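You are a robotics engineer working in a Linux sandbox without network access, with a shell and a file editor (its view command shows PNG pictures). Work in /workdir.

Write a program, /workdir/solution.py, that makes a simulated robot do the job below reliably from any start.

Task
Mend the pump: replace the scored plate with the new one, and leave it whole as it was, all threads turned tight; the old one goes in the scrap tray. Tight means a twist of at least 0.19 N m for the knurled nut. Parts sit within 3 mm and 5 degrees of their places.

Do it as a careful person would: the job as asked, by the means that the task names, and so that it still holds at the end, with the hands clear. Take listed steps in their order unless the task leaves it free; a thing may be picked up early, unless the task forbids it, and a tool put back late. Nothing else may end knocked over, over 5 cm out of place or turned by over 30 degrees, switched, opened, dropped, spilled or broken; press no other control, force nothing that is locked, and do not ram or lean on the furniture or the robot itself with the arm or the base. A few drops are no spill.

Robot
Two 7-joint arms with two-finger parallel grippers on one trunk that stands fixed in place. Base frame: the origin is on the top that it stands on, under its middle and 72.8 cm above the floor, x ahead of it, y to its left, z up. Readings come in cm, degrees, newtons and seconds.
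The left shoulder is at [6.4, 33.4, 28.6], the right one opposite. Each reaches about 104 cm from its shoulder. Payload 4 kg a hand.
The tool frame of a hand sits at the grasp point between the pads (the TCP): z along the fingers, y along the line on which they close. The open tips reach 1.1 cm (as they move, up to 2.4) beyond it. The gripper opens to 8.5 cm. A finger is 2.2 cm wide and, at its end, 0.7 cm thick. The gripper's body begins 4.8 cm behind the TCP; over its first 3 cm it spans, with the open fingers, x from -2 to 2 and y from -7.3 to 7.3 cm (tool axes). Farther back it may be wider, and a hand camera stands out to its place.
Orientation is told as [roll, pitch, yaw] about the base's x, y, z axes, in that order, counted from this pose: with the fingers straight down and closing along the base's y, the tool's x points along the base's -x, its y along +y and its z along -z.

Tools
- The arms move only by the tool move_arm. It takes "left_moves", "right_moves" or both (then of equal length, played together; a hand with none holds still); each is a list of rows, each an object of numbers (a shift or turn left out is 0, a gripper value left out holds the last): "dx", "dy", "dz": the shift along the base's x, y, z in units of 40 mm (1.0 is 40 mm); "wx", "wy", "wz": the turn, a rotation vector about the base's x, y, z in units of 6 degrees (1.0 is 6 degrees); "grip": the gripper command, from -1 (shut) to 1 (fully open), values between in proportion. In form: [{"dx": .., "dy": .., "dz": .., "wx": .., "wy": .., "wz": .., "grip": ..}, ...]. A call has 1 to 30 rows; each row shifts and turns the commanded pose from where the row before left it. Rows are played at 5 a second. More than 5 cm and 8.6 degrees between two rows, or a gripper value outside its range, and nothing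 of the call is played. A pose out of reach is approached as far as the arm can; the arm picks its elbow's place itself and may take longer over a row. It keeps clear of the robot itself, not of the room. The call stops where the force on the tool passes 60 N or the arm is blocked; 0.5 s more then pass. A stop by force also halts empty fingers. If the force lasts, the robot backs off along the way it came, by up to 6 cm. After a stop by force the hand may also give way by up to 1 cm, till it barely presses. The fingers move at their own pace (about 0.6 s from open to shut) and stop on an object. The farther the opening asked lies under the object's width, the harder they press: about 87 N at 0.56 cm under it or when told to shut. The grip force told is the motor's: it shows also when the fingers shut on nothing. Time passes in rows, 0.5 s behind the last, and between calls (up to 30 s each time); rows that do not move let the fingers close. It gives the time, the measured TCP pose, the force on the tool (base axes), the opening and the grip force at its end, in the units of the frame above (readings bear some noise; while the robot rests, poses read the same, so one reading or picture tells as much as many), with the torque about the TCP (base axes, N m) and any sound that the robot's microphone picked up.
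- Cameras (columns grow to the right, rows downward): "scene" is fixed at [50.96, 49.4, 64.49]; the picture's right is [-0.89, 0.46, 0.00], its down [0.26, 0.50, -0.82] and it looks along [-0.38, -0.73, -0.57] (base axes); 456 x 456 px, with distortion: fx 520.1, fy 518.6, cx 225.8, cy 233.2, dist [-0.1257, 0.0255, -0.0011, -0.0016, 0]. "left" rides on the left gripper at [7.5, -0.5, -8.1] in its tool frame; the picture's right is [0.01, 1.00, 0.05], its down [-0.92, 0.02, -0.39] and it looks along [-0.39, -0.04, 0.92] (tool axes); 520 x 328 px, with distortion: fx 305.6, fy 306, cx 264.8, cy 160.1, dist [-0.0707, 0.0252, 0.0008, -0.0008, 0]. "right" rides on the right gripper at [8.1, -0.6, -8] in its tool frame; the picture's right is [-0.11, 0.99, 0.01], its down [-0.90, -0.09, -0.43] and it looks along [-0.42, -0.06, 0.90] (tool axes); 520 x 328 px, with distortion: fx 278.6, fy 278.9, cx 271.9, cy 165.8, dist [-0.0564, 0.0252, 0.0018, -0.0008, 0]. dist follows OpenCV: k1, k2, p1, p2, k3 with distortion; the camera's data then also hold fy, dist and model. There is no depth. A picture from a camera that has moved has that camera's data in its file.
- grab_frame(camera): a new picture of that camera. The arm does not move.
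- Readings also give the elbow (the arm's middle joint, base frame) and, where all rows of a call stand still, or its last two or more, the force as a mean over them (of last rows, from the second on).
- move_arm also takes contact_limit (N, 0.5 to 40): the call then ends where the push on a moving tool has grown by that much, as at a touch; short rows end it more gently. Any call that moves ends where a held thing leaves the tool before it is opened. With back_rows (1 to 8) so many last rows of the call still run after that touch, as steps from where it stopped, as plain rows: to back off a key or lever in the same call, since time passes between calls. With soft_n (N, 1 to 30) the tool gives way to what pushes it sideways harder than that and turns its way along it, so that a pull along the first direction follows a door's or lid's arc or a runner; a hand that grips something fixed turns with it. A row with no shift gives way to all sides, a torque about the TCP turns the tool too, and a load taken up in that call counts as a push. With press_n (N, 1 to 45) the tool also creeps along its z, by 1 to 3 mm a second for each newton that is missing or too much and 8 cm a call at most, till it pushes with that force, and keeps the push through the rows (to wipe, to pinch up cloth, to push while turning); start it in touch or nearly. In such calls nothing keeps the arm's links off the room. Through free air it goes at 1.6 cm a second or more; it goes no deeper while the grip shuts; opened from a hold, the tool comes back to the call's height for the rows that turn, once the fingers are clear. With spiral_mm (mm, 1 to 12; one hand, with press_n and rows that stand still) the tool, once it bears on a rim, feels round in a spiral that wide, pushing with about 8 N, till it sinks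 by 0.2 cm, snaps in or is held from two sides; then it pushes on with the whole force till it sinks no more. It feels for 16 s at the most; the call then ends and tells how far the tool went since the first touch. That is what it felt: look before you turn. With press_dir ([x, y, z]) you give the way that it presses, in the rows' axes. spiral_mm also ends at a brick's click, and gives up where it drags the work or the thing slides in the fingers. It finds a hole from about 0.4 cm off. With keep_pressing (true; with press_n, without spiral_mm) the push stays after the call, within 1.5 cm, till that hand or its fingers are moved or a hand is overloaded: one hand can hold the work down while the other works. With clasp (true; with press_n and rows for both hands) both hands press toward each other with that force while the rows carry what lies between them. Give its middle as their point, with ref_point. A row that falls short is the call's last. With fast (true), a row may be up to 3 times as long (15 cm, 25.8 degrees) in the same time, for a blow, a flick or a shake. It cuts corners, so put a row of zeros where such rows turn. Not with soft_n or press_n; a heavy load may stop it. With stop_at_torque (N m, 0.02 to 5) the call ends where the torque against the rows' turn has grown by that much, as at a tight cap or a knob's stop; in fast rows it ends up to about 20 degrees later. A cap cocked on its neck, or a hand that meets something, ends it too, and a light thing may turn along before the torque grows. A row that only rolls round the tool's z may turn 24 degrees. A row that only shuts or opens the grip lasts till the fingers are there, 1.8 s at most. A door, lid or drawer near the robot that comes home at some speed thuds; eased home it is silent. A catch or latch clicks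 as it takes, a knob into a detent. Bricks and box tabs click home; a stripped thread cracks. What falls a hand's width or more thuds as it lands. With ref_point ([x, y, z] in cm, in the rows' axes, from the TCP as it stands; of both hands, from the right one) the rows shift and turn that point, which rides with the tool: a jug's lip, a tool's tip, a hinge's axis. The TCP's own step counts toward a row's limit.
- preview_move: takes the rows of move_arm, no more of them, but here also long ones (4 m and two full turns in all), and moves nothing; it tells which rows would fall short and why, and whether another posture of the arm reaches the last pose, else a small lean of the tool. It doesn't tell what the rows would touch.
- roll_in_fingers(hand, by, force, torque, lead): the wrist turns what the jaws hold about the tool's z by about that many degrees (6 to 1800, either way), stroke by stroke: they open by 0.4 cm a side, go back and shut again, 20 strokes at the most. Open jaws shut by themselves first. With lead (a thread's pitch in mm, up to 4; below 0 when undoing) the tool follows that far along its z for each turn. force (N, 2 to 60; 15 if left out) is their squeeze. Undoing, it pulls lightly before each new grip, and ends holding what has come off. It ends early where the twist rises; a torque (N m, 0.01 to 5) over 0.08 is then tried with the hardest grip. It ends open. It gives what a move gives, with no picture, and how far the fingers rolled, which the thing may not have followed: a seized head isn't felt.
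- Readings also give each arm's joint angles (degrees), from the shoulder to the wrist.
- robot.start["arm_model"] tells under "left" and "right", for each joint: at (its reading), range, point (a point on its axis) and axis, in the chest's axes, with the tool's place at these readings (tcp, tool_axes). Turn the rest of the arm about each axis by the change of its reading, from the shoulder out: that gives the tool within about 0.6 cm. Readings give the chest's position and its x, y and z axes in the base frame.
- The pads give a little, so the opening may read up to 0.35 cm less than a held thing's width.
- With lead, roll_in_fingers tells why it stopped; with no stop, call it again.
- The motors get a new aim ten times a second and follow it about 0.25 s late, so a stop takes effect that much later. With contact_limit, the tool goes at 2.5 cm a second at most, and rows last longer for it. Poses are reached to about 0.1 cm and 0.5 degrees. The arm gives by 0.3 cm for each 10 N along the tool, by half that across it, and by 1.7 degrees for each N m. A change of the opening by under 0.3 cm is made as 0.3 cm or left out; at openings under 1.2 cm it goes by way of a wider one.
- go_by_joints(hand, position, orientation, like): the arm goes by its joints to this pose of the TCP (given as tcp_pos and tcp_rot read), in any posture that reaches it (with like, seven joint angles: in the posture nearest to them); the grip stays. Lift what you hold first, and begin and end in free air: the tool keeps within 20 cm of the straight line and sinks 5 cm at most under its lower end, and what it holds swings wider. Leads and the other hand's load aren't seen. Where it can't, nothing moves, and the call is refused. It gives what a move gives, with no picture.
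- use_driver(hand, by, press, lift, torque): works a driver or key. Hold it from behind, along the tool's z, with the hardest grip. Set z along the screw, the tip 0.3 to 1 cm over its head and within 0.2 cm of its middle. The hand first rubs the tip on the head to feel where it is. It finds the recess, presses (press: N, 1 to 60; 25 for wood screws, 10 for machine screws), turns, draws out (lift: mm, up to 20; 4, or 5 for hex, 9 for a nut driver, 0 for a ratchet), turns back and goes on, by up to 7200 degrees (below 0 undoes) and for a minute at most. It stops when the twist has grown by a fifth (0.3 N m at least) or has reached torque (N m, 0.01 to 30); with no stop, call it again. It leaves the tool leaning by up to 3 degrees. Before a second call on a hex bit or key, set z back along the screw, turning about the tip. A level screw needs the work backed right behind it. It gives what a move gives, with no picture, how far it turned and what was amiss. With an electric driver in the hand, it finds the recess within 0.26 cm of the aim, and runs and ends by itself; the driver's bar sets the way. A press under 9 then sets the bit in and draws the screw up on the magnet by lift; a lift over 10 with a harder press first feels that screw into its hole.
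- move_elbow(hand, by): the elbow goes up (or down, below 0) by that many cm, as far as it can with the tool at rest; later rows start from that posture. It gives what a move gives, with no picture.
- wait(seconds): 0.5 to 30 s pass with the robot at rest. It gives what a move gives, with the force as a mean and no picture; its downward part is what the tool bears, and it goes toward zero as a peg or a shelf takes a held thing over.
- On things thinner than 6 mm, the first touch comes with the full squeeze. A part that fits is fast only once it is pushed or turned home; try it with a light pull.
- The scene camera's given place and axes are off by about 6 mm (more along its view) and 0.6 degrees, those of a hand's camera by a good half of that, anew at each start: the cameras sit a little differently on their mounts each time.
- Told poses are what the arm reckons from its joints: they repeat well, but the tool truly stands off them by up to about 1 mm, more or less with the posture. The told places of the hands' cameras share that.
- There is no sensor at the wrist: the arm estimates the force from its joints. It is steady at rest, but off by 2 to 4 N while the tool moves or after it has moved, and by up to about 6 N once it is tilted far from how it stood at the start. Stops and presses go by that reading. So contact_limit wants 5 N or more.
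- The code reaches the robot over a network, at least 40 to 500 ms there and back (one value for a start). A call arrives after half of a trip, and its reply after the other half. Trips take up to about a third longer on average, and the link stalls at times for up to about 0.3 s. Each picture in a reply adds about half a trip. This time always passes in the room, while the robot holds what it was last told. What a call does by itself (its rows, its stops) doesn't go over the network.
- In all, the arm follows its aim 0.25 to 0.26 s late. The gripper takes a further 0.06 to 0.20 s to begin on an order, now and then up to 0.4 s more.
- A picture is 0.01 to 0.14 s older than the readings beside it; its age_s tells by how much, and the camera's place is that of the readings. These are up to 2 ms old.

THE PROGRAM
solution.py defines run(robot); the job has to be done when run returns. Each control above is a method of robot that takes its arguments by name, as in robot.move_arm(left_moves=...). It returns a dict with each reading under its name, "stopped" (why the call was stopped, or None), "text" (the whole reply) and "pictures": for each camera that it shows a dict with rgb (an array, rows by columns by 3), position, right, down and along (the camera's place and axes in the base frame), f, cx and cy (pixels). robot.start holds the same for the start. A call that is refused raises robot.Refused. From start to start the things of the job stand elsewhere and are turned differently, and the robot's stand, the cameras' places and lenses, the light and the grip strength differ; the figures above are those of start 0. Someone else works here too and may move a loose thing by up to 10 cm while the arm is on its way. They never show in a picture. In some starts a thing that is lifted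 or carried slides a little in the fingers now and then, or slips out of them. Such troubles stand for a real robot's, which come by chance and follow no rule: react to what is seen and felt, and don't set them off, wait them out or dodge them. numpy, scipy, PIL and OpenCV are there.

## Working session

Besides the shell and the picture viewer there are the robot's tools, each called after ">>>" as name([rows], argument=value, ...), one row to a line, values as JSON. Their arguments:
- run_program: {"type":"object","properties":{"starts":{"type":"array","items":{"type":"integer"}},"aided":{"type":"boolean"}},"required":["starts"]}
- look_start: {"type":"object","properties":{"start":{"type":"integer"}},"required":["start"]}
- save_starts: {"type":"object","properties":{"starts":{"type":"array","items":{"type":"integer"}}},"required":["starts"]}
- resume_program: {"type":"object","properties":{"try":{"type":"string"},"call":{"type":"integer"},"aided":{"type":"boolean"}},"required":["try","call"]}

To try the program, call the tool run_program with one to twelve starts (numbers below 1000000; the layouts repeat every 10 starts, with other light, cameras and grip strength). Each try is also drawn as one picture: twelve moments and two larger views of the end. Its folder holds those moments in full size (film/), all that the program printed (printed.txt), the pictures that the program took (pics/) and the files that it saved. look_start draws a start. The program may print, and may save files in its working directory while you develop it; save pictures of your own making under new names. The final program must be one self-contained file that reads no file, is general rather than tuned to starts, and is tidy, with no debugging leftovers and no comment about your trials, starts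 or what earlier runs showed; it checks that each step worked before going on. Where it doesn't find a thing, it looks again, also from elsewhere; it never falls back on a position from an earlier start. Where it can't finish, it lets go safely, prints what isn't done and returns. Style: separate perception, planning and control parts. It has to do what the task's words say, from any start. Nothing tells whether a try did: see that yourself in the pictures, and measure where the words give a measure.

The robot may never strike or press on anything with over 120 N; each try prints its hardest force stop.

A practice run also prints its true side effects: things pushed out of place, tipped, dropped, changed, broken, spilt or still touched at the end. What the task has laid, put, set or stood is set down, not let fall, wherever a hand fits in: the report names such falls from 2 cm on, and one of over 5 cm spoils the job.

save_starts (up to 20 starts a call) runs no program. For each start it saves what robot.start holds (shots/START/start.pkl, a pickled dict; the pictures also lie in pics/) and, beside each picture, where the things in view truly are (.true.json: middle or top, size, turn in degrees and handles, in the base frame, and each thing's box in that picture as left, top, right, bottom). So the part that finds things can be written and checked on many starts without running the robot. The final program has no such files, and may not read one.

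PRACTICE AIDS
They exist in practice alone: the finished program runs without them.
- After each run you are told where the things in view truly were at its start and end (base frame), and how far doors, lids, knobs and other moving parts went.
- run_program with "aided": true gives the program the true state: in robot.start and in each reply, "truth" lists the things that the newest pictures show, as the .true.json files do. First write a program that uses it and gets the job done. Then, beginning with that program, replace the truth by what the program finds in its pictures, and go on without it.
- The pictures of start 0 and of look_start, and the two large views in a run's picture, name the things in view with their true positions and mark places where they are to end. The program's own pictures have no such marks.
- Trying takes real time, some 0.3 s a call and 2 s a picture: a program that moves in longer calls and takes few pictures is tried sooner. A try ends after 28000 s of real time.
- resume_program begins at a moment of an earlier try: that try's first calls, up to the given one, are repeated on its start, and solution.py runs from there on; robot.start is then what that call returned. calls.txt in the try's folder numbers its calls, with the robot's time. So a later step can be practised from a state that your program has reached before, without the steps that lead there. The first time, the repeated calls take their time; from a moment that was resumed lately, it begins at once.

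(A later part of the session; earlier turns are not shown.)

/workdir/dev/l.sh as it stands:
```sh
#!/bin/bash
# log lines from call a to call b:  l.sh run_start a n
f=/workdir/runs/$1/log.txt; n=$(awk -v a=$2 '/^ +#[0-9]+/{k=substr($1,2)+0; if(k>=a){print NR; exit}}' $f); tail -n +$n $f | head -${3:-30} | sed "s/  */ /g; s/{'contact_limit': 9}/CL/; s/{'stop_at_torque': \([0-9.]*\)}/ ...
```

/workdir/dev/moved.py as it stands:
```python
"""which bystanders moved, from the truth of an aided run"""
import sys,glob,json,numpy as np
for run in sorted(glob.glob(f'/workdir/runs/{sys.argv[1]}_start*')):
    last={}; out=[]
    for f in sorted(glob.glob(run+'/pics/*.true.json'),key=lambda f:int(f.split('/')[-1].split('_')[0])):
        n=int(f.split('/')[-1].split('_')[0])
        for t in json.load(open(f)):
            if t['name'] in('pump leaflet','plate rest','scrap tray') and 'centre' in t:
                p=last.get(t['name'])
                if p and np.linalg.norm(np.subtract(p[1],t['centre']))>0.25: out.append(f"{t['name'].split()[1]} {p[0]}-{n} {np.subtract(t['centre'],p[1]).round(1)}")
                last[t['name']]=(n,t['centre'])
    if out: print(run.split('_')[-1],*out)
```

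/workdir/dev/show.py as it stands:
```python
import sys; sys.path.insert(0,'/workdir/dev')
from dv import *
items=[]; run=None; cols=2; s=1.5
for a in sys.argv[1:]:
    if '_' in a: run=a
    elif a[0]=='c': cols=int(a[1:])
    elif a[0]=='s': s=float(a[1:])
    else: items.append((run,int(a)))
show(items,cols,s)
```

```bash
cd /workdir && python dev/show.py 020_start207 718 721 c2 s1.2 && cp dev/a.png dev/b.png && python dev/show.py 020_start206 531 534 c2 s1.2 && python -c "
import cv2,numpy as np
a,b=cv2.imread('dev/b.png'),cv2.imread('dev/a.png'); w=min(a.shape[1],b.shape[1]); cv2.imwrite('dev/a.png',np.vstack([a[:,:w],b[:,:w]]))"; cat src/p2_see.py | sed -n 30,271p
```

```text
class View:
    """One picture with its camera. A hand's view also knows what its fingers cover."""

    def __init__(self, picture, white=None, correction=np.eye(4), tool=None, opening=0.0):
        self.picture, self.white = picture, white
        axes = np.column_stack([picture[key] for key in ("right", "down", "along")])
        self.told_pose = frame(axes, picture["position"])
        self.pose = self.told_pose @ correction
        self.clear = np.zeros(picture["rgb"].shape[:2], np.uint8)
        self.clear[3:-3, 3:-3] = 1
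        if tool is not None:
            for piece in finger_pieces(opening):
                self.blot(self.clear, apply(tool, piece), 9)

    def blot(self, mask, corners, border):
        """Clear the mask where a convex body shows."""
        outline = cv2.convexHull(self.project(corners).astype(np.int32))
        cv2.fillConvexPoly(mask, outline, 0)
        cv2.polylines(mask, [outline], True, 0, border)

    @property
    def eye(self):
        return self.pose[:3, 3]

    def eye_in(self, pose):
        return (self.eye - pose[:3, 3]) @ pose[:3, :3]

    def forget(self):
        """Free the memory of what has been worked out from the picture."""
        for name in ("image", "gradients", "colours", "to_edges"):
            vars(self).pop(name, None)

    @cached_property
    def image(self):
        return ((self.picture["rgb"] + 1.0) / self.white).astype(np.float32)

    @cached_property
    def gradients(self):
        """The three channels' gradients along the columns, and along the rows."""
        fine, coarse = (cv2.GaussianBlur(self.image, (0, 0), blur) for blur in (0.6, 6))
        return [cv2.Sobel(fine, -1, dx, 1 - dx) / (8 * coarse + 2) for dx in (1, 0)]

    @cached_property
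    def grain(self):
        """The gradient below which nothing counts as an edge."""
        return max(0.012, 3.0 * np.median(length(self.gradients[0][::3, ::3])))

    @cached_property
    def colours(self):
        hue, saturation, value = cv2.split(cv2.cvtColor(cv2.blur(self.image, (3, 3)), cv2.COLOR_RGB2HSV))
        channels = (hue + 60) % 360 - 60, saturation, value
        masks = {name: np.all([(low <= c) & (c <= high) for c, (low, high) in zip(channels, ranges)], 0)
                 for name, ranges in COLOURS.items()}
        return {**masks, "brass": masks["brass"] + 0.4 * masks["glare"]}

    @cached_property
    def to_edges(self):
        """For each class of slant, every pixel's distance to the nearest edge of that class."""
        gx, gy = self.gradients
        edges = cv2.Canny(*[(100 * g / self.grain).astype(np.int16) for g in (gx, gy)], 55, 110, L2gradient=True)
        slants = slant_class(np.degrees(np.arctan2(2 * (gx * gy).sum(2), (gx * gx - gy * gy).sum(2))) / 2)
        return np.array([distance_to((edges > 0) & (slants == k) & (self.clear > 0)) for k in range(SLANTS)])

    @cached_property
    def plain(self):
        """Where the picture is as grey and smooth as the bare bench, specks aside."""
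        fine, coarse = (cv2.GaussianBlur(np.log(self.image + 0.1), (0, 0), blur) for blur in (1.3, 4.2))
        roughness = np.hypot(*(length(cv2.Sobel(fine - coarse, -1, dx, 1 - dx)) / 8 for dx in (1, 0)))
        rough = large_patches(roughness > max(0.006, 3.8 * np.percentile(roughness, 30)), 150)
        return self.colours["grey"] & ~rough

    def project(self, points, pose=None):
        pose = self.pose if pose is None else pose
        seen = (points - pose[:3, 3]) @ pose[:3, :3]
        depth = np.maximum(seen[..., 2], 1e-3)
        x, y = np.clip(seen[..., 0] / depth, -2, 2), np.clip(seen[..., 1] / depth, -2, 2)
        k1, k2, p1, p2, k3 = self.picture.get("dist", np.zeros(5))
        r2 = np.minimum(x * x + y * y, 2.5)
        radial = 1 + r2 * (k1 + r2 * (k2 + r2 * k3))
        x, y = (x * radial + 2 * p1 * x * y + p2 * (r2 + 2 * x * x),
                y * radial + 2 * p2 * x * y + p1 * (r2 + 2 * y * y))
        return np.stack([x * self.picture["f"] + self.picture["cx"],
                         y * self.picture.get("fy", self.picture["f"]) + self.picture["cy"]], -1)

    def cells(self, points):
        """The rows and columns where points show; outside the picture, its border, which isn't clear."""
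        pixels = np.clip(self.project(points) + 0.5, 0, np.array(self.clear.shape[::-1]) - 1).astype(int)
        return pixels[..., 1], pixels[..., 0]

    def sees(self, points, things=()):
        """Which points are in the picture, and behind neither the fingers nor one of the things."""
        shown = self.clear[self.cells(points)] > 0
        for thing in things:
            shown[shown] = ~thing.shape.hides(apply(inverse(thing.pose), points[shown]), self.eye_in(thing.pose))
        return shown

    def edges_of(self, shape, pose, around=()):
        """The shape's edges that show here, as pairs of close points in the shape's frame."""
        edges = shape.edges_from(self.eye_in(pose))
        return edges[self.sees(apply(pose, edges[:, 0]), around)]

    def edge_offsets(self, pixel_pairs, reach):
        """How far beside each expected edge the likeliest edge of the picture lies; NaN where there is none."""
        if not len(pixel_pairs):
            return np.zeros(0)
        pixels, normals = pixel_pairs[:, 0], normals_of(pixel_pairs)
        steps = np.arange(-reach - 0.5, reach + 0.6, 0.5)
        at = (pixels[:, None] + normals[:, None] * steps[:, None]).astype(np.float32)
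        gx, gy = (cv2.remap(gradient, at, None, cv2.INTER_CUBIC) for gradient in self.gradients)
        nx, ny = normals.T[:, :, None, None]
        across, along = length(gx * nx + gy * ny), length(gy * nx - gx * ny)
        before, here, after = across[:, :-2], across[:, 1:-1], across[:, 2:]
        peak = (here >= before) & (here > after) & (here > self.grain) & (here > 1.7 * along[:, 1:-1])
        merit = peak * np.sqrt(np.minimum(here, 8 * self.grain)) * np.exp(-(steps[1:-1] / reach) ** 2)
        best = np.arange(len(pixels)), merit.argmax(1)
        bend = np.maximum(2 * here[best] - before[best] - after[best], 1e-9)
        return np.where(peak[best], steps[1:-1][best[1]] + 0.25 * (after[best] - before[best]) / bend, np.nan)

    def colour_share(self, shape, pose, around=()):
        """How much of the shape shows its colour here, and at how many points that was tried."""
        points = apply(pose, shape.patches_from(self.eye_in(pose)))
        matches = self.colours[shape.colour][self.cells(points[self.sees(points, around)])]
        return matches.sum(), len(matches)


def white_of(views):
    """The colour that one camera gives to the grey of the bench, which the robot stands on."""
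    ahead = at_height(lattice(np.arange(8.0, 25, 2), np.arange(-45.0, 46, 2)), 0.0).reshape(-1, 3)
    pixels = np.vstack([view.picture["rgb"][view.cells(ahead[view.sees(ahead)])] for view in views]
                       + [views[0].picture["rgb"][30::60, 30::60].reshape(-1, 3)]) + 1.0
    pixels = pixels[pixels.min(1) > 0.6 * pixels.max(1)]
    return np.median(pixels / pixels.mean(1, keepdims=True), 0) * np.median(pixels.mean(1))


def normals_of(pixel_pairs):
    return unit(pixel_pairs[:, 1] - pixel_pairs[:, 0])[:, ::-1] * [1, -1]


@dataclass
class Match:
    """A pose for a shape, and the share of its edges and colour that the pictures bear out."""
    pose: np.ndarray
    support: float


def best_of(matches):
    return max(matches, key=lambda match: match.support, default=Match(np.eye(4), 0.0))


def edge_support(hits, normals):
    """The share of edges that were found. Edges that run only one way don't make a good match."""
    weights = (normals @ direction(np.arange(0, 180, 15)).T) ** 2
    return np.sqrt(hits.sum() / (len(hits) + 12) * (hits @ weights / (weights.sum(0) + 4)).min())


def fit(shape, pose, views, spread, around=(), reach=5, pivot=None):
    """Lay the shape's edges on the pictures' edges, from as far as the reach, in pixels.

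    The spread tells how far the pose may be off along and about the pivot's axes.
    """
    pivot = pose @ shift(*shape.middle) if pivot is None else pivot
    offset = inverse(pivot) @ pose
    basis = np.diag(np.array(spread, float))[np.array(spread) > 0]
    state = np.zeros(len(basis))

    def posed(values):
        return nudged(pivot, values @ basis) @ offset

    for reaches in ((reach, 0.7 * reach, 3), (2, 1.5)):
        edges = [view.edges_of(shape, posed(state), around) for view in views]
        for span in reaches:
            trials = [posed(values) for values in (state, *(state + 0.01 * np.eye(len(basis))))]
            pixels = [view.project(apply(np.array(trials)[:, None], e)) for view, e in zip(views, edges)]
            gaps = np.concatenate([view.edge_offsets(p[0], span) for view, p in zip(views, pixels)])
            pixels = np.concatenate(pixels, 1)
            slopes = 100 * np.einsum("knd,nd->nk", pixels[1:, :, 0] - pixels[0, :, 0], normals_of(pixels[0]))
            found, gaps = np.isfinite(gaps), np.nan_to_num(gaps)
            step = np.zeros(len(basis))
            for width in (1.0, 0.6, 0.4, 0.4):
                weighted = slopes.T * found / (1 + ((gaps - slopes @ step) / (width * span)) ** 2) ** 2
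                step = np.linalg.solve(weighted @ slopes + span ** 2 * np.eye(len(basis)),
                                       weighted @ gaps - span ** 2 * state)
            state = state + step
    borne_out = edge_support(found * np.exp(-((gaps - slopes @ step) / 1.2) ** 2), normals_of(pixels[0]))
    coloured, tried = np.sum([view.colour_share(shape, posed(state), around) for view in views], 0)
    return Match(posed(state), borne_out * min(1.0, 0.4 + 1.2 * (coloured + 0.5) / (tried + 1)))


def likeness(shape, view, poses, typical, blur):
    """How well each of many poses, all much like the typical one, lays the shape on like edges and on its colour."""
    edges, patches = shape.sketch_from(view.eye_in(typical))
    slants = slant_class(bearing(normals_of(view.project(apply(typical, edges)))))
    cells = view.cells(apply(poses, edges[:, 0]))
    blur = max(1.5, blur * view.picture["f"] / length(typical[:3, 3] - view.eye))
    alike, across = (np.exp(-(view.to_edges[((slants + k) % SLANTS, *cells)] / blur) ** 2) for k in (0, SLANTS // 2))
    coloured = view.colours[shape.colour][view.cells(apply(poses, patches))]
    return np.where(view.clear[cells], alike - 0.5 * across, 0.1).mean(1) * (0.3 + coloured.sum(1) / (len(patches) + 1))


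def improved(match, shape, view, spread, around=()):
    """Get a match out of a near miss: narrow a cloud of poses down to the likeliest, and fit anew from there."""
    chance = np.random.default_rng(0)
    pivot = match.pose @ shift(*shape.middle)
    spread = np.array(spread, float)
    rivals = [match]
    for _ in range(3):
        middle, deviations = 0.7 * spread * chance.standard_normal(6), np.diag(spread)
        for blur in np.geomspace(0.6, 0.1, 12):
            changes = np.vstack([middle, middle + chance.standard_normal((150, len(deviations))) @ deviations])
            poses = nudged(pivot, changes.T) @ shift(*-shape.middle)
            best = np.argsort(-likeness(shape, view, poses, poses[0], blur))[:16]
            deviations = np.vstack([(changes[best] - middle) / 4, 0.2 * blur * np.diag(spread)])
            middle = changes[best].mean(0)
        rivals.append(fit(shape, poses[best[0]], [view], spread, around))
    best = best_of(rivals)
    return improved(best, shape, view, spread, around) if best.support > match.support + 0.03 else best


def search(shape, view, places, attitudes, step, count=4):
    """The likeliest poses of a shape in a view, of all the attitudes at all the places."""
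    pixels_per_cm = view.picture["f"] / length(places - view.eye)
    middles = view.cells(places + UP * min(shape.height, shape.radius) / 2)
    near = (0.5 * shape.radius + step) * pixels_per_cm
    to_colour = distance_to(view.colours[shape.colour] > 0)
    places = places[(view.clear[middles] > 0) & (to_colour[middles] < near) & (view.to_edges.min(0)[middles] < near)]
    tiles = np.floor(places / [8, 8, 3])
    found = []
    for tile in np.unique(tiles, axis=0):
        group = places[(tiles == tile).all(1)]
        for attitude in attitudes:
            poses = shift(*group.T) @ attitude
            scores = likeness(shape, view, poses, shift(*group.mean(0)) @ attitude, 0.8 * step)
            found.append((scores.max(), poses[scores.argmax()]))
    poses = []
    for _, pose in sorted(found, key=lambda item: -item[0]):
        if len(poses) < count and all(np.any(np.array(difference(pose, other)) > (2, 35)) for other in poses):
            poses.append(pose)
    return poses
```

View /workdir/dev/a.png

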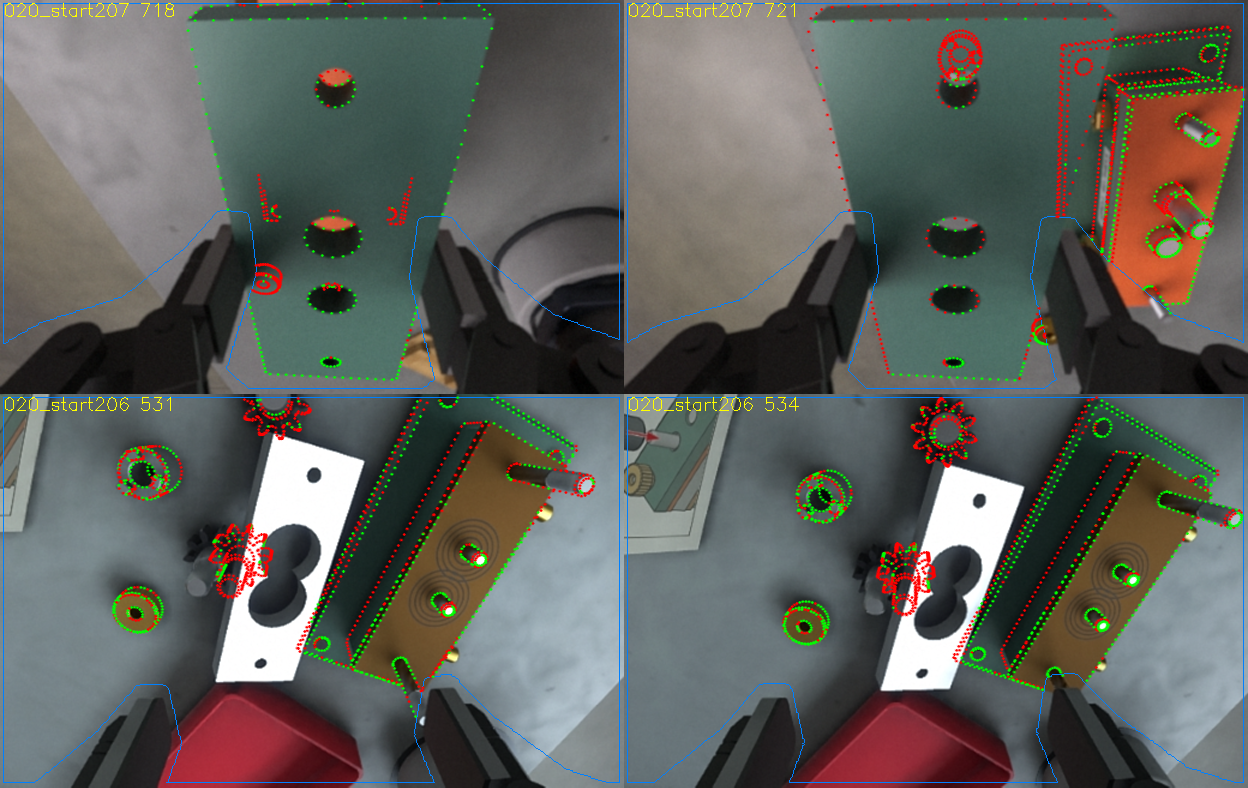

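```bash
cd /workdir && python dev/moved.py 020 | cut -c1-400; bash dev/l.sh 020_start202 609 12 260; echo ...; bash dev/l.sh 020_start202 1411 14 200;  echo ...; bash dev/l.sh 020_start202 1440 14 200
```

```text
start206 tray 523-531 [0.2 0.9 0. ]
start209 tray 407-411 [-3.   9.3  0. ]
 #609 1074.2 l 2 [20.94 -26.72 6.95] [0.3 0.2 127.6] F [1 0 1] Mz -0.03 w 7.51 0.1 q [62 58 -32 65 -150 -64 139] 
 #610 1075.5 l 4 [20.89 -26.67 10.49] [0.3 0.2 127.6] F [0 0 2] Mz -0.02 w 7.51 0.1 q [62 56 -33 63 -151 -69 139] 
 663 spot_pump True 0.59/0.65/0.65x2 (20.90,-26.73,-0.59 h-52.6 t0.0) ERR [0 0.07 0 ] yaw -0.6 tt 0 0.1s
 663 spot seal plate True 0.72/0.72/0.72x1 seated (20.93,-26.71,4.89 h-52.6 t0.0) rise 0.04 ERR [0.03 -0.01 0.04] yaw -0.6 tt 0 0.0s
STEP #611 t=1076 real=1660,314MB fit cover
 plan move cover seat Move(8,left,seat,(20.90,-26.73,5.41 h-52.6 t0.0)) 0.0s
 pick cover Move(8,left,seat,(20.90,-26.73,5.41 h-52.6 t0.0))
 close_on cover (-0.15,0.00,2.16 h180.0 t175.0)
 #612 1077.4 l move_elbow {'by': 15} [20.89 -26.68 10.47] [0.3 0.2 127.6] F [1 0 3] Mz -0.02 w 7.51 0.0 q [69 53 -15 63 -167 -65 149] ['left hand out of reach, approached as far as the arm can']
 PREVIEW left hand would fall short: row 12, 13, 14, 15, 16 (row 12: joint 7 at its end (1 is at the shoulder); short by 0.5 cm and 4.0 degrees; another posture of the arm reaches the last pose)
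MISHAP #613 the arm has no way to where it is needed
 plan move cover seat Move(20,left,seat,(20.90,-26.73,5.41 h-52.6 t0.0)) 0.0s
...
 #1411 2051.1 l 2 [25.46 -30.2 9.21] [-0.1 0.1 83.2] F [3 -0 0] Mz 0.03 w 3.4 0.0 q [54 84 -98 48 -89 -100 175] 
 #1412 2051.9 l 1 [25.45 -30.1 9.44] [-0.1 0.1 82.7] F [2 -0 0] Mz -0.04 w 3.4 0.1 q [54 84 -100 48 -87 -101 175] 
 #1413 2052.7 l 4 [25.53 -30.09 10.01] [0 0.1 83.2] F [1 1 1] Mz -0.03 w 3.4 0.0 q [54 85 -104 47 -84 -104 175] ['left hand out of reach, approached as far as the arm can']
 #1414 2053.7 l 4 [25.64 -30 11.06] [-0.1 0 83.2] F [1 0 2] Mz 0.07 w 3.4 0.1 q [54 84 -104 47 -85 -104 176] ['left hand out of reach, approached as far as the arm can']
 #1415 2054.7 l 3 [25.72 -29.94 11.91] [-0.1 0 83.7] F [1 0 1] Mz -0.06 w 3.4 0.1 q [55 84 -106 46 -83 -106 176] ['left hand out of reach, approached as far as the arm can']
MISHAP #1415 the arm fell short
 #1416 2055.4 l 3 [25.97 -29.81 12.05] [-0.1 0 83.7] F [0 1 1] Mz -0.03 w 3.4 0.2 q [54 84 -106 46 -83 -106 176] ['left hand out of reach, approached as far as the arm can']
 #1417 2056.2 l 2 [25.99 -29.77 12.15] [-0.1 0.1 83.7] F [1 0 2] Mz -0.04 w 3.4 0.0 q [54 83 -103 46 -86 -104 176] ['left hand out of reach, approached as far as the arm can']
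 #1418 2057.0 l 2 [26.06 -29.79 12.36] [-0.1 0.6 83.8] F [1 0 1] Mz 0.05 w 3.4 0.0 q [54 82 -103 47 -86 -104 175] ['left hand out of reach, approached as far as the arm can']
 1483 spot_pump True 0.62/0.65/0.65x2 (21.69,-26.10,-0.59 h-47.2 t0.0) ERR [-0.01 0.1 0 ] yaw -0.2 tt 0 0.1s
 1483 spot first nut True 0.60/0.60/0.59x3 seated (25.46,-30.17,6.46 h162.8 t0.0) rise -0.05 ERR [-0.04 0.03 -0.11] yaw -5.2 tt 0 0.0s
STEP #1419 t=2057 real=3692,314MB fit coupling
 plan move coupling seat Move(0,left,seat,(20.75,-25.08,6.52 h-47.0 t0.0)) 0.0s
 pick coupling Move(0,left,seat,(20.75,-25.08,6.52 h-47.0 t0.0))
...
 #1440 2081.8 l 8 CL [20.76 -25.15 9.34] [0.2 0.4 176.7] F [2 1 4] Mz -0.03 w 2.41 31.6 q [52 63 -59 68 -127 -75 76] 
 #1441 2083.2 l 2 [20.77 -25.16 9.31] [0.2 0.4 176.7] F [2 0 2] Mz -0.02 w 4.81 0.1 q [52 63 -59 68 -127 -75 76] 
 #1442 2084.8 l 5 [20.78 -25.18 13.09] [0.2 0.4 176.7] F [2 -0 1] Mz 0.02 w 4.81 0.0 q [52 61 -60 65 -129 -79 78] 
 1507 spot_pump True 0.65/0.79/0.79x2 (21.67,-26.11,-0.60 h-47.1 t0.0) ERR [-0.03 0.09 -0.01] yaw -0.1 tt 0 0.1s
 1507 spot coupling True 0.61/0.63/0.63x14 seated (20.72,-25.15,6.52 h-48.0 t0.0) rise 0.01 ERR [0.02 0.05 0.01] yaw 0.0 tt 0 0.2s
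STEP #1443 t=2085 real=3720,314MB <lambda>
 slide_pump (18.04,-31.30,-0.58 h-52.4 t0.0)
STEP #1443 t=2085 real=3720,314MB withdraw
 #1444 2087.6 l move_elbow {'by': 15} [20.8 -25.19 13.1 ] [0.2 0.4 176.7] F [1 0 2] Mz -0.04 w 4.81 0.1 q [67 50 -20 66 -163 -67 97] ['left hand out of reach, approached as far as the arm can']
 #1446 2091.7 l 17 [35.25 8.77 41.96] [0 -0.3 140.2] F [0 -0 2] Mz -0.13 w 4.81 0.0 q [-7 21 -70 74 -160 -99 160] 
The pump is mended.
END t=2092 real=3724
```

```bash
cd /workdir && bash dev/l.sh 020_start200 1085 34 230; echo; bash dev/l.sh 020_start205 1130 12 200; echo; bash dev/l.sh 020_start201 1127 6 200
```

```text
 #1085 2067.7 l 4 [19.68 -16.87 9.58] [-0.1 -0.1 106.5] F [3 -0 8] Mz -0.24 w 2.77 76.7 q [65 42 -16 88 14 52 -12] 
 1149 spot_pump True 0.58/0.63/0.63x2 (19.99,-22.80,-0.82 h93.4 t0.0) ERR [-0.01 0 -0.03] yaw 0.4 tt 0 0.1s
 1149 spot first nut True 0.54/0.54/0.54x3 seated (19.65,-16.86,6.78 h-56.6 t0.0) rise -0.01 ERR [-0.05 0.04 -0.04] yaw 6.4 tt 0 0.0s
 #1087 2070.0 l 4 [19.7 -16.87 9.56] [-0.1 -0.1 97.2] F [4 -0 4] Mz 0.93 w 2.77 77.1 q [64 42 -18 88 16 52 -4] 
 1151 spot_pump True 0.56/0.64/0.64x2 (19.97,-22.78,-0.81 h92.9 t0.0) ERR [-0.03 0.02 -0.02] yaw -0.1 tt 0 0.1s
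 1151 spot first nut True 0.58/0.58/0.58x3 seated (19.67,-16.84,6.81 h-57.1 t0.0) rise 0.00 ERR [-0.03 0.06 -0.02] yaw -0.1 tt 0 0.0s
 #1089 2072.3 l 4 [19.67 -16.85 9.54] [-0.3 -0.3 86.8] F [4 0 5] Mz 0.63 w 2.77 76.7 q [62 43 -21 88 18 53 4] 
 1153 match_pump 0.25 (19.26,-25.71,-0.82 h87.4 t0.0) 1.8s
 1153 spot_pump False 0.24/0.25/0.25x13 (19.97,-22.78,-0.81 h92.9 t0.0) ERR [0.57 0.02 -0.02] yaw 5.9 tt 0 1.9s
 look_at [19.97 -22.78 3.68] 28 None
 #1092 2077.8 l 7 [18.92 -23.7 13.21] [1 -6.6 103.8] F [1 2 -19] Mz -0.11 w 2.77 76.9 q [69 52 -17 60 12 76 -8] STOP stopped in row 7 (left hand): the arm was blocked; the comma 
MISHAP #1092 the arm was stopped
 #1093 2080.0 l 2 [18.94 -23.72 13.25] [1.1 -6.7 103.9] F [2 0 0] Mz 0.02 w 4.0 0.0 q [69 52 -17 60 12 76 -8] 
 slide_pump (20.07,-22.82,-0.81 h94.0 t0.0)
 tighten first nut
 screw_down first nut
 close_on first nut (0.00,0.00,2.86 h40.6 t180.0) True
 #1095 2084.7 l 17 [19.71 -16.91 13.5 ] [-0.2 -0.1 -134.6] F [2 -1 -0] Mz -0.14 w 4.0 0.0 q [82 38 13 86 -10 57 -112] 
 #1096 2085.9 l 2 [19.72 -16.9 13.14] [0.2 -0.1 -134.7] F [2 0 1] Mz 0.01 w 4.0 0.0 q [82 38 13 87 -9 56 -112] 
 #1097 2087.3 l 2 [19.72 -16.89 13.16] [0.2 -0.1 -134.7] F [2 0 0] Mz 0.01 w 5.18 0.0 q [82 38 13 87 -9 56 -112] 
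 1161 match_pump 0.42 (19.98,-27.65,-0.88 h106.3 t0.0) 1.9s
 1161 spot_pump True 0.09/0.44/0.44x14 (19.97,-27.67,-0.88 h106.2 t0.0) ERR [-0.13 0.53 -0.09] yaw 0.2 tt 0 2.1s
 1161 spot first nut False 0.25/0.39/0.23x30 seated (18.30,-21.97,6.74 h-43.8 t0.0) rise 0.00 ERR [-0.2 0.53 -0.09] yaw 2.2 tt 0 1.0s
MISHAP #1098 the first nut isn't where it was
 find first nut
 look_at [18.3 -21.97 7.51] 22
 #1100 2093.1 l 5 [18.67 -22.34 19.24] [-0.1 0.3 -135.2] F [2 -2 -1] Mz -0.12 w 5.18 0.0 q [84 40 13 69 -9 71 -116] 
 #1101 2094.8 l 2 [18.68 -22.33 19.25] [-0.1 0.3 -135.2] F [2 -2 -1] Mz -0.11 w 8.5 0.0 q [84 40 13 70 -9 71 -116] 
 1165 spot first nut True 0.23/0.62/0.62x45 loose (17.87,-22.90,6.25 h-38.0 t20.3) ERR [-0.42 -0.23 -0.63] yaw -7.0 tt 0 1.4s
 plan move first nut seat Move(19,left,seat,(18.30,-21.97,6.74 h31.2 t0.0)) 0.0s
 pick first nut Move(19,left,seat,(18.30,-21.97,6.74 h31.2 t0.0))
 close_on first nut (0.01,-0.48,2.88 h91.5 t165.0)
 #1104 2102.8 l 24 [18.46 -22.7 12.59] [5 4.7 53.3] F [1 1 1] Mz 0.18 w 8.5 0.0 q [58 50 -32 72 19 65 39] 
 #1105 2104.4 l 2 [18.46 -22.69 12.58] [5 4.7 53.3] F [1 1 1] Mz 0.18 w 5.18 0.0 q [58 50 -32 72 19 65 39] 

 #1131 1708.4 l 4 [15.08 -7.71 9.69] [-0.8 0.2 42.8] F [1 2 10] Mz 0.1 w 2.6 89.9 q [52 36 -37 109 31 44 31] 
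 1194 spot_pump True 0.63/0.74/0.74x2 (13.12,-12.91,-0.32 h68.8 t0.0) ERR [0.02 -0.01 0.02] yaw -0.2 tt 0 0.1s
 1194 spot first nut True 0.56/0.57/0.57x3 seated (15.14,-7.69,6.89 h-81.2 t0.0) rise 0.03 ERR [0.04 0.01 0.02] yaw -6.2 tt 0 0.0s
 #1133 1710.0 l 4 [15.08 -7.71 9.69] [-0.8 0.1 33 ] F [-2 2 9] Mz 0.18 w 2.6 89.6 q [50 37 -40 109 33 45 39] 
 1196 spot_pump True 0.57/0.66/0.66x2 (13.13,-12.89,-0.32 h68.9 t0.0) ERR [0.03 0.01 0.02] yaw -0.1 tt 0 0.1s
 1196 spot first nut True 0.53/0.55/0.55x3 seated (15.15,-7.66,6.88 h-81.1 t0.0) rise 0.01 ERR [0.05 0.04 0.01] yaw 3.9 tt 0 0.0s
 #1135 1711.5 l 4 [15.08 -7.7 9.68] [-0.9 0 22.9] F [1 2 8] Mz 0.26 w 2.6 89.8 q [49 38 -42 109 36 46 46] 
 1198 spot_pump True 0.59/0.64/0.64x2 (13.14,-12.92,-0.32 h68.9 t0.0) ERR [0.04 -0.02 0.02] yaw -0.1 tt 0 0.1s
 1198 spot first nut False 0.32/0.51/0.49x42 seated (15.16,-7.69,6.88 h-81.1 t0.0) rise 0.01 ERR [0.06 0.01 0.01] yaw -1.1 tt 0 1.4s
MISHAP #1136 the first nut isn't where it was
 #1137 1714.7 l 2 [15.07 -7.69 9.68] [-1.2 -0.1 22.9] F [2 -1 -2] Mz 0.23 w 3.79 0.0 q [49 38 -42 109 36 46 46] 
 #1138 1715.5 l 1 [15.07 -7.69 9.78] [-1.2 -0.1 22.9] F [2 -1 -1] Mz 0.17 w 3.79 0.0 q [49 38 -42 109 36 46 46] 

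 #1127 1835.1 l move_elbow {'by': 15} [20.97 -6.15 12.8 ] [0 -0.1 -138.6] F [0 -1 -1] Mz -0.07 w 3.57 0.0 q [85 28 22 108 -15 47 -96] ['left hand out of reach, approached as far as the arm can']
 #1129 1841.0 l 26 [32.04 -11 5.78] [-0.3 0.2 41.4] F [1 -2 0] Mz 0.03 w 3.57 0.2 q [43 47 -27 91 26 48 58] 
 #1130 1842.2 l 2 [32.03 -11 5.78] [-0.3 0.2 41.4] F [1 -2 0] Mz 0.03 w 4.83 0.1 q [43 47 -27 91 26 48 58] 
 1194 spot coupling True 0.00/0.65/0.25x38 loose (38.66,-17.49,-0.78 h7.9 t0.0) ERR [-0.04 0.01 -0.06] yaw -0.1 tt 0 1.6s
MISHAP #1131 the coupling has moved
 plan move coupling seat Move(0,left,seat,(17.19,-12.39,6.47 h55.5 t0.0)) 0.0s
```

```bash
cd /workdir && grep -h HEARD runs/020_start*/log.txt | cut -c1-60,150-260; bash dev/l.sh 020_start209 305 150 175 | grep -v "^ #.*F \[[-0-9]\{1,2\} [-0-9]\{1,2\} [-0-9]\{1,2\}\] .*\] *$" | grep -v "look_at\|^ pick\|^ put" | head -70
```

```text
 347 spot_pump True 0.59/0.63/0.63x2 (14.28,5.75,-0.85 h-93.4 t0.0) ERR [-0.12 0.05 -0.04] yaw 0.6 tt 0 0.1s
 347 spot second nut True 0.59/0.59/0.57x3 seated (14.61,11.31,7.14 h-93.4 t0.0) rise 0.85 ERR [-0.09 0.01 -0.03] yaw 5.6 tt 0 0.0s
 comes_off second nut
 349 pump_stands_flat True 0.60/0.60/0.60x1 (14.28,5.75,-0.85 h-93.4 t0.0) ERR [-0.12 0.05 -0.04] yaw 0.6 tt 0 0.1s
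 #309 644.2 r 5 CL [14.64 11.32 12.42] [0.2 -0.3 19.3] F [-0 -1 -2] Mz 0.02 w 1.91 0.0 q [65 33 -21 101 15 48 107] STOP stopped in row 5 (right hand): the held thing left the 
MISHAP #309 a part slipped out of the fingers
 slide_pump (14.17,5.70,-0.83 h-93.7 t0.0)
 find second nut
 356 spot second nut True 0.60/0.60/0.60x3 seated (14.61,11.31,7.18 h-93.4 t0.0) rise 0.89 ERR [-0.09 0.01 0 ] yaw 4.6 tt 0 0.1s
 plan move second nut bench Move(10,right,bench,(14.00,21.00,-0.83 h116.6 t0.0)) 0.1s
 unscrew second nut
 close_on second nut (-0.00,0.00,2.84 h-45.0 t180.0) True
 362 spot_pump True 0.59/0.61/0.61x2 (14.32,5.75,-0.84 h-93.4 t0.0) ERR [-0.08 0.05 -0.03] yaw 0.6 tt 0 0.1s
 362 spot second nut True 0.70/0.70/0.70x3 seated (14.64,11.31,7.08 h-93.4 t0.0) rise 0.79 ERR [-0.06 0.01 -0.09] yaw 4.6 tt 0 0.0s
 364 spot_pump True 0.58/0.60/0.60x2 (14.29,5.77,-0.85 h-93.4 t0.0) ERR [-0.11 0.07 -0.04] yaw 0.6 tt 0 0.1s
 364 spot second nut True 0.65/0.65/0.65x3 seated (14.62,11.32,7.10 h-93.4 t0.0) rise 0.81 ERR [-0.08 0.02 -0.07] yaw 4.6 tt 0 0.0s
 371 match_pump 0.61 (15.04,5.92,-0.86 h-86.6 t0.0) 2.2s
 371 spot_pump True 0.15/0.62/0.62x14 (15.05,5.92,-0.86 h-86.6 t0.0) ERR [-0.05 0.02 -0.05] yaw 0.4 tt 0 2.3s
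 371 spot second nut True 0.64/0.64/0.64x3 seated (14.71,11.47,7.12 h-86.6 t0.0) rise 0.84 ERR [-0.09 -0.03 -0.06] yaw 2.4 tt 0 0.0s
 375 spot_pump True 0.55/0.58/0.58x2 (15.06,5.92,-0.85 h-86.6 t0.0) ERR [-0.04 0.02 -0.03] yaw 0.4 tt 0 0.1s
 375 spot second nut True 0.66/0.66/0.65x3 seated (14.72,11.47,7.09 h-86.6 t0.0) rise 0.80 ERR [-0.08 -0.03 -0.08] yaw 2.4 tt 0 0.0s
 381 match_pump 0.59 (16.46,6.41,-0.86 h-72.9 t0.0) 1.6s
 381 spot_pump True 0.09/0.59/0.59x14 (16.46,6.41,-0.86 h-72.9 t0.0) ERR [-0.04 0.01 -0.05] yaw 0.1 tt 0 1.7s
 381 spot second nut True 0.59/0.60/0.60x3 seated (14.83,11.73,7.12 h-72.9 t0.0) rise 0.84 ERR [-0.07 0.03 -0.06] yaw 2.1 tt 0 0.0s
 385 spot_pump True 0.52/0.58/0.58x2 (16.46,6.44,-0.84 h-72.9 t0.0) ERR [-0.04 0.04 -0.03] yaw 0.1 tt 0 0.1s
 385 spot second nut True 0.68/0.68/0.68x3 seated (14.82,11.75,7.10 h-72.9 t0.0) rise 0.80 ERR [-0.08 0.05 -0.07] yaw 2.1 tt 0 0.0s
 392 match_pump 0.57 (17.09,6.90,-0.90 h-67.8 t0.0) 1.5s
 392 spot_pump True 0.10/0.57/0.55x14 (17.09,6.91,-0.90 h-67.8 t0.0) ERR [-0.11 0.01 -0.09] yaw 0.2 tt 0 1.7s
 392 spot second nut True 0.61/0.61/0.61x3 seated (14.99,12.06,7.08 h-67.8 t0.0) rise 0.85 ERR [-0.11 0.06 -0.09] yaw 2.2 tt 0 0.0s
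 396 spot_pump True 0.51/0.57/0.57x2 (17.08,6.90,-0.84 h-67.8 t0.0) ERR [-0.12 0 -0.03] yaw 0.2 tt 0 0.1s
 396 spot second nut True 0.68/0.68/0.68x3 seated (14.98,12.05,7.10 h-67.8 t0.0) rise 0.80 ERR [-0.12 0.05 -0.08] yaw 2.2 tt 0 0.0s
 403 spot_pump True 0.56/0.56/0.56x2 (17.20,7.18,-0.85 h-68.1 t0.0) ERR [-0.1 0.08 -0.03] yaw -0.1 tt 0 0.1s
 403 spot second nut True 0.65/0.65/0.65x3 seated (15.12,12.34,7.10 h-68.1 t0.0) rise 0.80 ERR [-0.08 0.04 -0.08] yaw 2.9 tt 0 0.0s
 407 spot_pump True 0.51/0.53/0.53x2 (17.19,7.19,-0.84 h-68.1 t0.0) ERR [-0.11 0.09 -0.03] yaw -0.1 tt 0 0.1s
 407 spot second nut True 0.67/0.67/0.65x3 seated (15.11,12.35,7.08 h-68.1 t0.0) rise 0.78 ERR [-0.09 0.05 -0.1 ] yaw 2.9 tt 0 0.0s
 411 match_pump 0.43 (11.76,16.66,-0.82 h-48.9 t0.0) 1.9s
 411 spot_pump True 0.04/0.55/0.55x14 (11.76,16.66,-0.82 h-48.9 t0.0) ERR [-0.14 -0.04 -0.01] yaw -179.9 tt 0 2.1s
 411 spot second nut False 0.04/0.39/0.36x46 seated (8.10,20.85,7.10 h-48.9 t0.0) rise 0.78 ERR [-7.4 8.45 -0.07] yaw 2.1 tt 0 1.7s
MISHAP #368 the second nut isn't where it was
 slide_pump (14.17,5.70,-0.83 h-93.7 t0.0)
 close_on cover (0.00,0.00,2.07 h0.0 t180.0)
 #371 727.2 r move_elbow {'by': 15} [15.11 12.38 11.31] [0.3 0.2 18.8] F [-1 -2 0] Mz 0.12 w 3.76 0.1 q [69 35 -15 99 11 48 111] ['right hand out of reach, approached as far a
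 419 spot_pump True 0.55/0.67/0.67x2 (11.76,16.69,-0.83 h-48.8 t0.0) ERR [-0.14 -0.01 -0.02] yaw -179.8 tt 0 0.1s
 419 spot cover True 0.58/0.58/0.58x1 seated (11.78,16.67,5.19 h-49.0 t0.0) rise -0.01 ERR [-0.12 -0.03 0.03] yaw 0.0 tt 0 0.0s
 421 spot_pump True 0.61/0.61/0.61x2 (11.76,16.70,-0.84 h-48.8 t0.0) ERR [-0.14 -0 -0.03] yaw -179.8 tt 0 0.1s
 421 spot cover True 0.72/0.72/0.72x1 seated (11.77,16.68,5.15 h-49.0 t0.0) rise -0.03 ERR [-0.13 -0.02 -0.01] yaw 0.0 tt 0 0.0s
 429 spot_pump True 0.63/0.69/0.69x2 (14.07,5.77,-0.84 h-92.8 t0.0) ERR [-0.03 0.07 -0.03] yaw -179.8 tt 0 0.1s
 find second nut
 433 spot second nut True 0.00/0.45/0.04x53 loose (5.18,25.54,-1.37 h-51.3 t17.6) ERR [-8.42 25.45 -8.58] yaw -1.3 tt 0 1.2s
 plan move second nut bench Move(inf,None,None,None) 0.1s
MISHAP #389 no hand can move the second nut
 slide_pump (14.17,5.70,-0.83 h-93.7 t0.0)
 find second nut
 436 spot second nut False 0.35/0.38/0.16x34 lost (5.18,25.54,-1.37 h-51.3 t17.6) ERR [-8.42 25.45 -8.58] yaw -1.3 tt 0 0.9s
 #396 761.0 r move_elbow {'by': 15} [12.65 22.11 17.69] [-15.5 -8.7 -163.6] F [-2 -3 0] Mz -0.06 w 8.51 0.1 q [85 34 17 88 -32 55 -39] ['right hand out of reach, approached as
 446 spot second nut True 0.64/0.76/0.76x7 loose (12.85,0.03,6.35 h105.2 t25.1) ERR [-0.64 -0.12 -0.89] yaw 5.2 tt 0 0.2s
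 plan move second nut bench Move(26,right,bench,(18.00,-7.00,-0.83 h-104.8 t0.0)) 0.1s
 close_on second nut (0.00,0.00,2.84 h0.0 t180.0)
 451 spot second nut True 0.38/0.70/0.68x7 loose (13.92,0.19,7.22 h100.8 t0.7) ERR [0.13 -0.01 0.04] yaw 0.8 tt 0 0.2s
 456 spot second nut True 0.72/0.73/0.72x4 loose (13.84,0.20,7.16 h96.6 t1.2) ERR [0.06 -0 -0.02] yaw -3.4 tt 0 0.1s
 #416 782.8 r 6 CL [13.96 0.23 9.99] [-0.3 -1.3 -171.3] F [-0 -5 -0] Mz -0.05 w 2.55 35.2 q [94 25 25 123 -20 36 -46] STOP stopped in row 2 (right hand): force 
 464 spot_held second nut True 0.69/0.69/0.69x2 held (13.82,0.24,9.10 h97.1 t1.3) ERR [-0.06 0.04 0.03] yaw -2.9 tt 0 0.0s
 plan move second nut bench Move(19,right,bench,(18.00,-7.00,-0.83 h-172.9 t0.0)) 0.0s
 #420 789.7 r move_elbow {'by': 15} [13.97 0.23 11.91] [-0.2 -1.5 -170.9] F [1 -2 -4] Mz 0.09 w 2.55 34.5 q [95 22 25 122 -17 40 -49] ['right hand out of reach, approached as 
```

```bash
cd /workdir && bash dev/l.sh 020_start209 303 110 150 | grep "^ #" | sed 's/ q \[[^]]*\]//' | head -48; python dev/show.py 020_start209 356 371 407 411 c2 s1.1
```

```text
 #304 633.8 r 2 [14.62 11.29 9.89] [-0.3 0.1 139.2] F [0 -3 -0] Mz 0.0 w 2.6 39.0 
 #305 640.4 r 30 ST1.0 [14.61 11.3 9.92] [0.1 -0.3 19.3] F [0 -2 1] Mz 0.04 w 2.6 39.1 
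 #307 642.2 r 5 [14.65 11.27 10.74] [0.1 -0.3 19.3] F [0 0 -3] Mz 0.02 w 2.6 38.4 
 #309 644.2 r 5 CL [14.64 11.32 12.42] [0.2 -0.3 19.3] F [-0 -1 -2] Mz 0.02 w 1.91 0.0 STOP stopped in row 5 (right hand):
 #310 646.8 r wait {'seconds': 2.0} [14.64 11.31 12.4 ] [0.2 -0.3 19.3] F [-0 -1 -2] Mz 0.01 w 2.24 0.1 
 #311 648.0 r 2 [14.64 11.31 12.4 ] [0.2 -0.3 19.3] F [-0 -1 -2] Mz 0.02 w 3.43 0.0 
 #313 649.6 r 4 [14.28 11.32 19.77] [0 -0.1 15 ] F [-0 -1 1] Mz 0.12 w 3.43 0.0 
 #314 651.0 r 2 [14.28 11.32 19.78] [0 -0.1 15.1] F [-0 -1 1] Mz 0.11 w 8.51 0.0 
 #317 658.1 r 30 [14.65 11.28 14.05] [0.2 0 141.9] F [-1 -2 -0] Mz 0.03 w 8.51 0.1 
 #318 659.0 r 2 [14.61 11.33 13.4 ] [0.2 -0.1 139.1] F [0 -2 -0] Mz 0.18 w 8.51 0.0 
 #319 660.4 r 2 [14.61 11.33 13.4 ] [0.2 -0.1 139.2] F [0 -2 -0] Mz 0.19 w 5.04 0.1 
 #321 662.9 r 8 CL [14.65 11.29 9.89] [-0.2 0 138.6] F [0 -2 -0] Mz 0.07 w 5.04 0.0 
 #323 664.1 r 2 [14.63 11.42 9.96] [-0.2 0.5 139.2] F [0 -2 -0] Mz 0.07 w 5.04 0.0 
 #324 665.1 r 2 [14.62 11.25 9.94] [0.2 -0.1 139.2] F [0 -1 -1] Mz -0.09 w 5.04 0.0 
 #325 666.1 r 2 [14.56 11.34 9.93] [0.2 -0.1 138.6] F [0 -1 0] Mz -0.04 w 5.04 0.1 
 #326 667.5 r 2 [14.57 11.35 9.93] [0.2 -0.1 138.7] F [0 -1 0] Mz -0.01 w 2.6 60.1 
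 #327 668.2 r 1 [14.57 11.35 9.93] [0.2 -0.1 138.7] F [-1 -4 9] Mz -0.03 w 2.6 60.2 
 #328 669.8 r 5 [14.62 11.51 9.9 ] [0 -0.4 153.4] F [0 -1 8] Mz -0.2 w 2.55 59.7 
 #330 674.1 r 2 [14.63 11.5 9.89] [0.1 -0.4 153.4] F [1 -2 0] Mz 0.06 w 3.43 0.2 
 #331 674.8 r 1 [14.64 11.35 9.9 ] [0 -0.4 153.9] F [1 -0 -0] Mz 0.17 w 3.43 0.2 
 #332 676.0 r 3 [14.61 11.33 9.95] [0.1 -0.2 138.6] F [1 -1 -1] Mz 0.08 w 3.43 0.0 
 #334 677.3 r 2 [14.72 11.48 9.85] [0.1 -0.2 138.6] F [0 -1 -0] Mz 0.03 w 3.43 0.1 
 #335 678.2 r 2 [14.7 11.5 9.97] [0.2 0.3 139.1] F [-0 -1 0] Mz 0.08 w 3.43 0.1 
 #336 679.6 r 2 [14.69 11.49 9.98] [0.2 0.4 139.1] F [0 -1 1] Mz 0.14 w 2.6 59.6 
 #337 680.4 r 1 [14.7 11.49 9.98] [0.3 0.3 139.1] F [-1 -6 15] Mz 0.14 w 2.6 59.4 
 #338 682.0 r 5 [14.78 11.74 9.95] [-0.1 0 153.3] F [-0 0 12] Mz -0.37 w 2.6 59.5 
 #340 685.5 r 2 [14.79 11.73 9.94] [0 0 153.4] F [-0 -2 -0] Mz 0.08 w 3.52 0.0 
 #341 686.2 r 1 [14.73 11.46 10.09] [-0.1 0 154.2] F [-1 -0 -0] Mz 0.13 w 3.52 0.0 
 #342 687.4 r 3 [14.67 11.47 10.03] [-0.1 -0.1 139.1] F [2 -2 -1] Mz 0.04 w 3.52 0.0 
 #344 688.6 r 2 [14.84 11.74 9.92] [0 0.5 138.6] F [1 -2 -1] Mz 0.13 w 3.52 0.1 
 #345 689.6 r 2 [14.85 11.74 9.93] [-0.1 0 138.6] F [0 -2 -0] Mz 0.11 w 3.52 0.1 
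 #346 690.8 r 2 [14.83 11.72 9.92] [0 0 139.2] F [-1 -3 -1] Mz 0.2 w 2.6 59.7 
 #347 691.6 r 1 [14.84 11.72 9.91] [0 -0.1 139.2] F [-2 -9 19] Mz 0.19 w 2.6 59.8 
 #348 693.1 r 5 [14.93 12.05 9.84] [-0.2 -0.5 153 ] F [-2 0 15] Mz -0.47 w 2.55 60.0 
 #350 696.6 r 2 [14.92 12.04 9.84] [-0.5 -0.5 153.1] F [-2 -1 -1] Mz -0.02 w 3.43 0.0 
 #351 697.4 r 1 [14.79 11.76 9.92] [0.2 -0.2 154 ] F [-0 -0 -1] Mz 0.14 w 3.43 0.0 
 #352 698.6 r 3 [14.84 11.77 9.97] [0.1 -0.2 138.5] F [-2 0 -1] Mz 0.09 w 3.43 0.0 
 #354 699.8 r 2 [14.97 12 9.87] [0.1 -0.2 138.6] F [-0 -2 0] Mz 0.19 w 3.43 0.0 
 #355 700.8 r 2 [14.95 12.02 9.98] [0.2 0.3 139.1] F [1 -2 1] Mz 0.17 w 3.43 0.1 
 #356 701.7 r 2 [15 12.08 9.93] [-0.4 -0.1 138.6] F [-0 -2 1] Mz 0.11 w 3.43 0.1 
 #357 703.1 r 2 [14.97 12.05 9.94] [-0.3 -0.1 138.6] F [-1 -3 1] Mz 0.04 w 2.6 59.7 
 #358 703.9 r 1 [15.09 12.34 9.94] [-0.4 -0.3 138.4] F [-2 -7 26] Mz 0.03 w 2.6 59.4 
 #359 705.5 r 5 [15.05 12.34 9.79] [-0.7 -0.4 152.7] F [-3 -5 25] Mz -0.41 w 2.55 59.3 
 #361 707.4 r 2 [15.05 12.34 9.78] [-0.7 -0.4 152.6] F [0 -2 2] Mz 0.1 w 3.43 0.0 
 #362 708.1 r 1 [15.02 12.06 9.9 ] [-0.5 0.1 153.6] F [-1 -2 -1] Mz 0.03 w 3.43 0.0 
 #363 709.3 r 3 [14.98 12.09 9.95] [-0.5 0 138.8] F [1 -1 1] Mz -0.01 w 3.43 0.1 
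 #365 710.5 r 2 [15.11 12.34 9.93] [0 -0.1 138.8] F [-1 -3 0] Mz 0.08 w 3.43 0.2 
 #366 711.9 r 2 [15.11 12.33 9.93] [0 -0.1 138.8] F [-1 -3 0] Mz 0.07 w 2.6 39.4 
```

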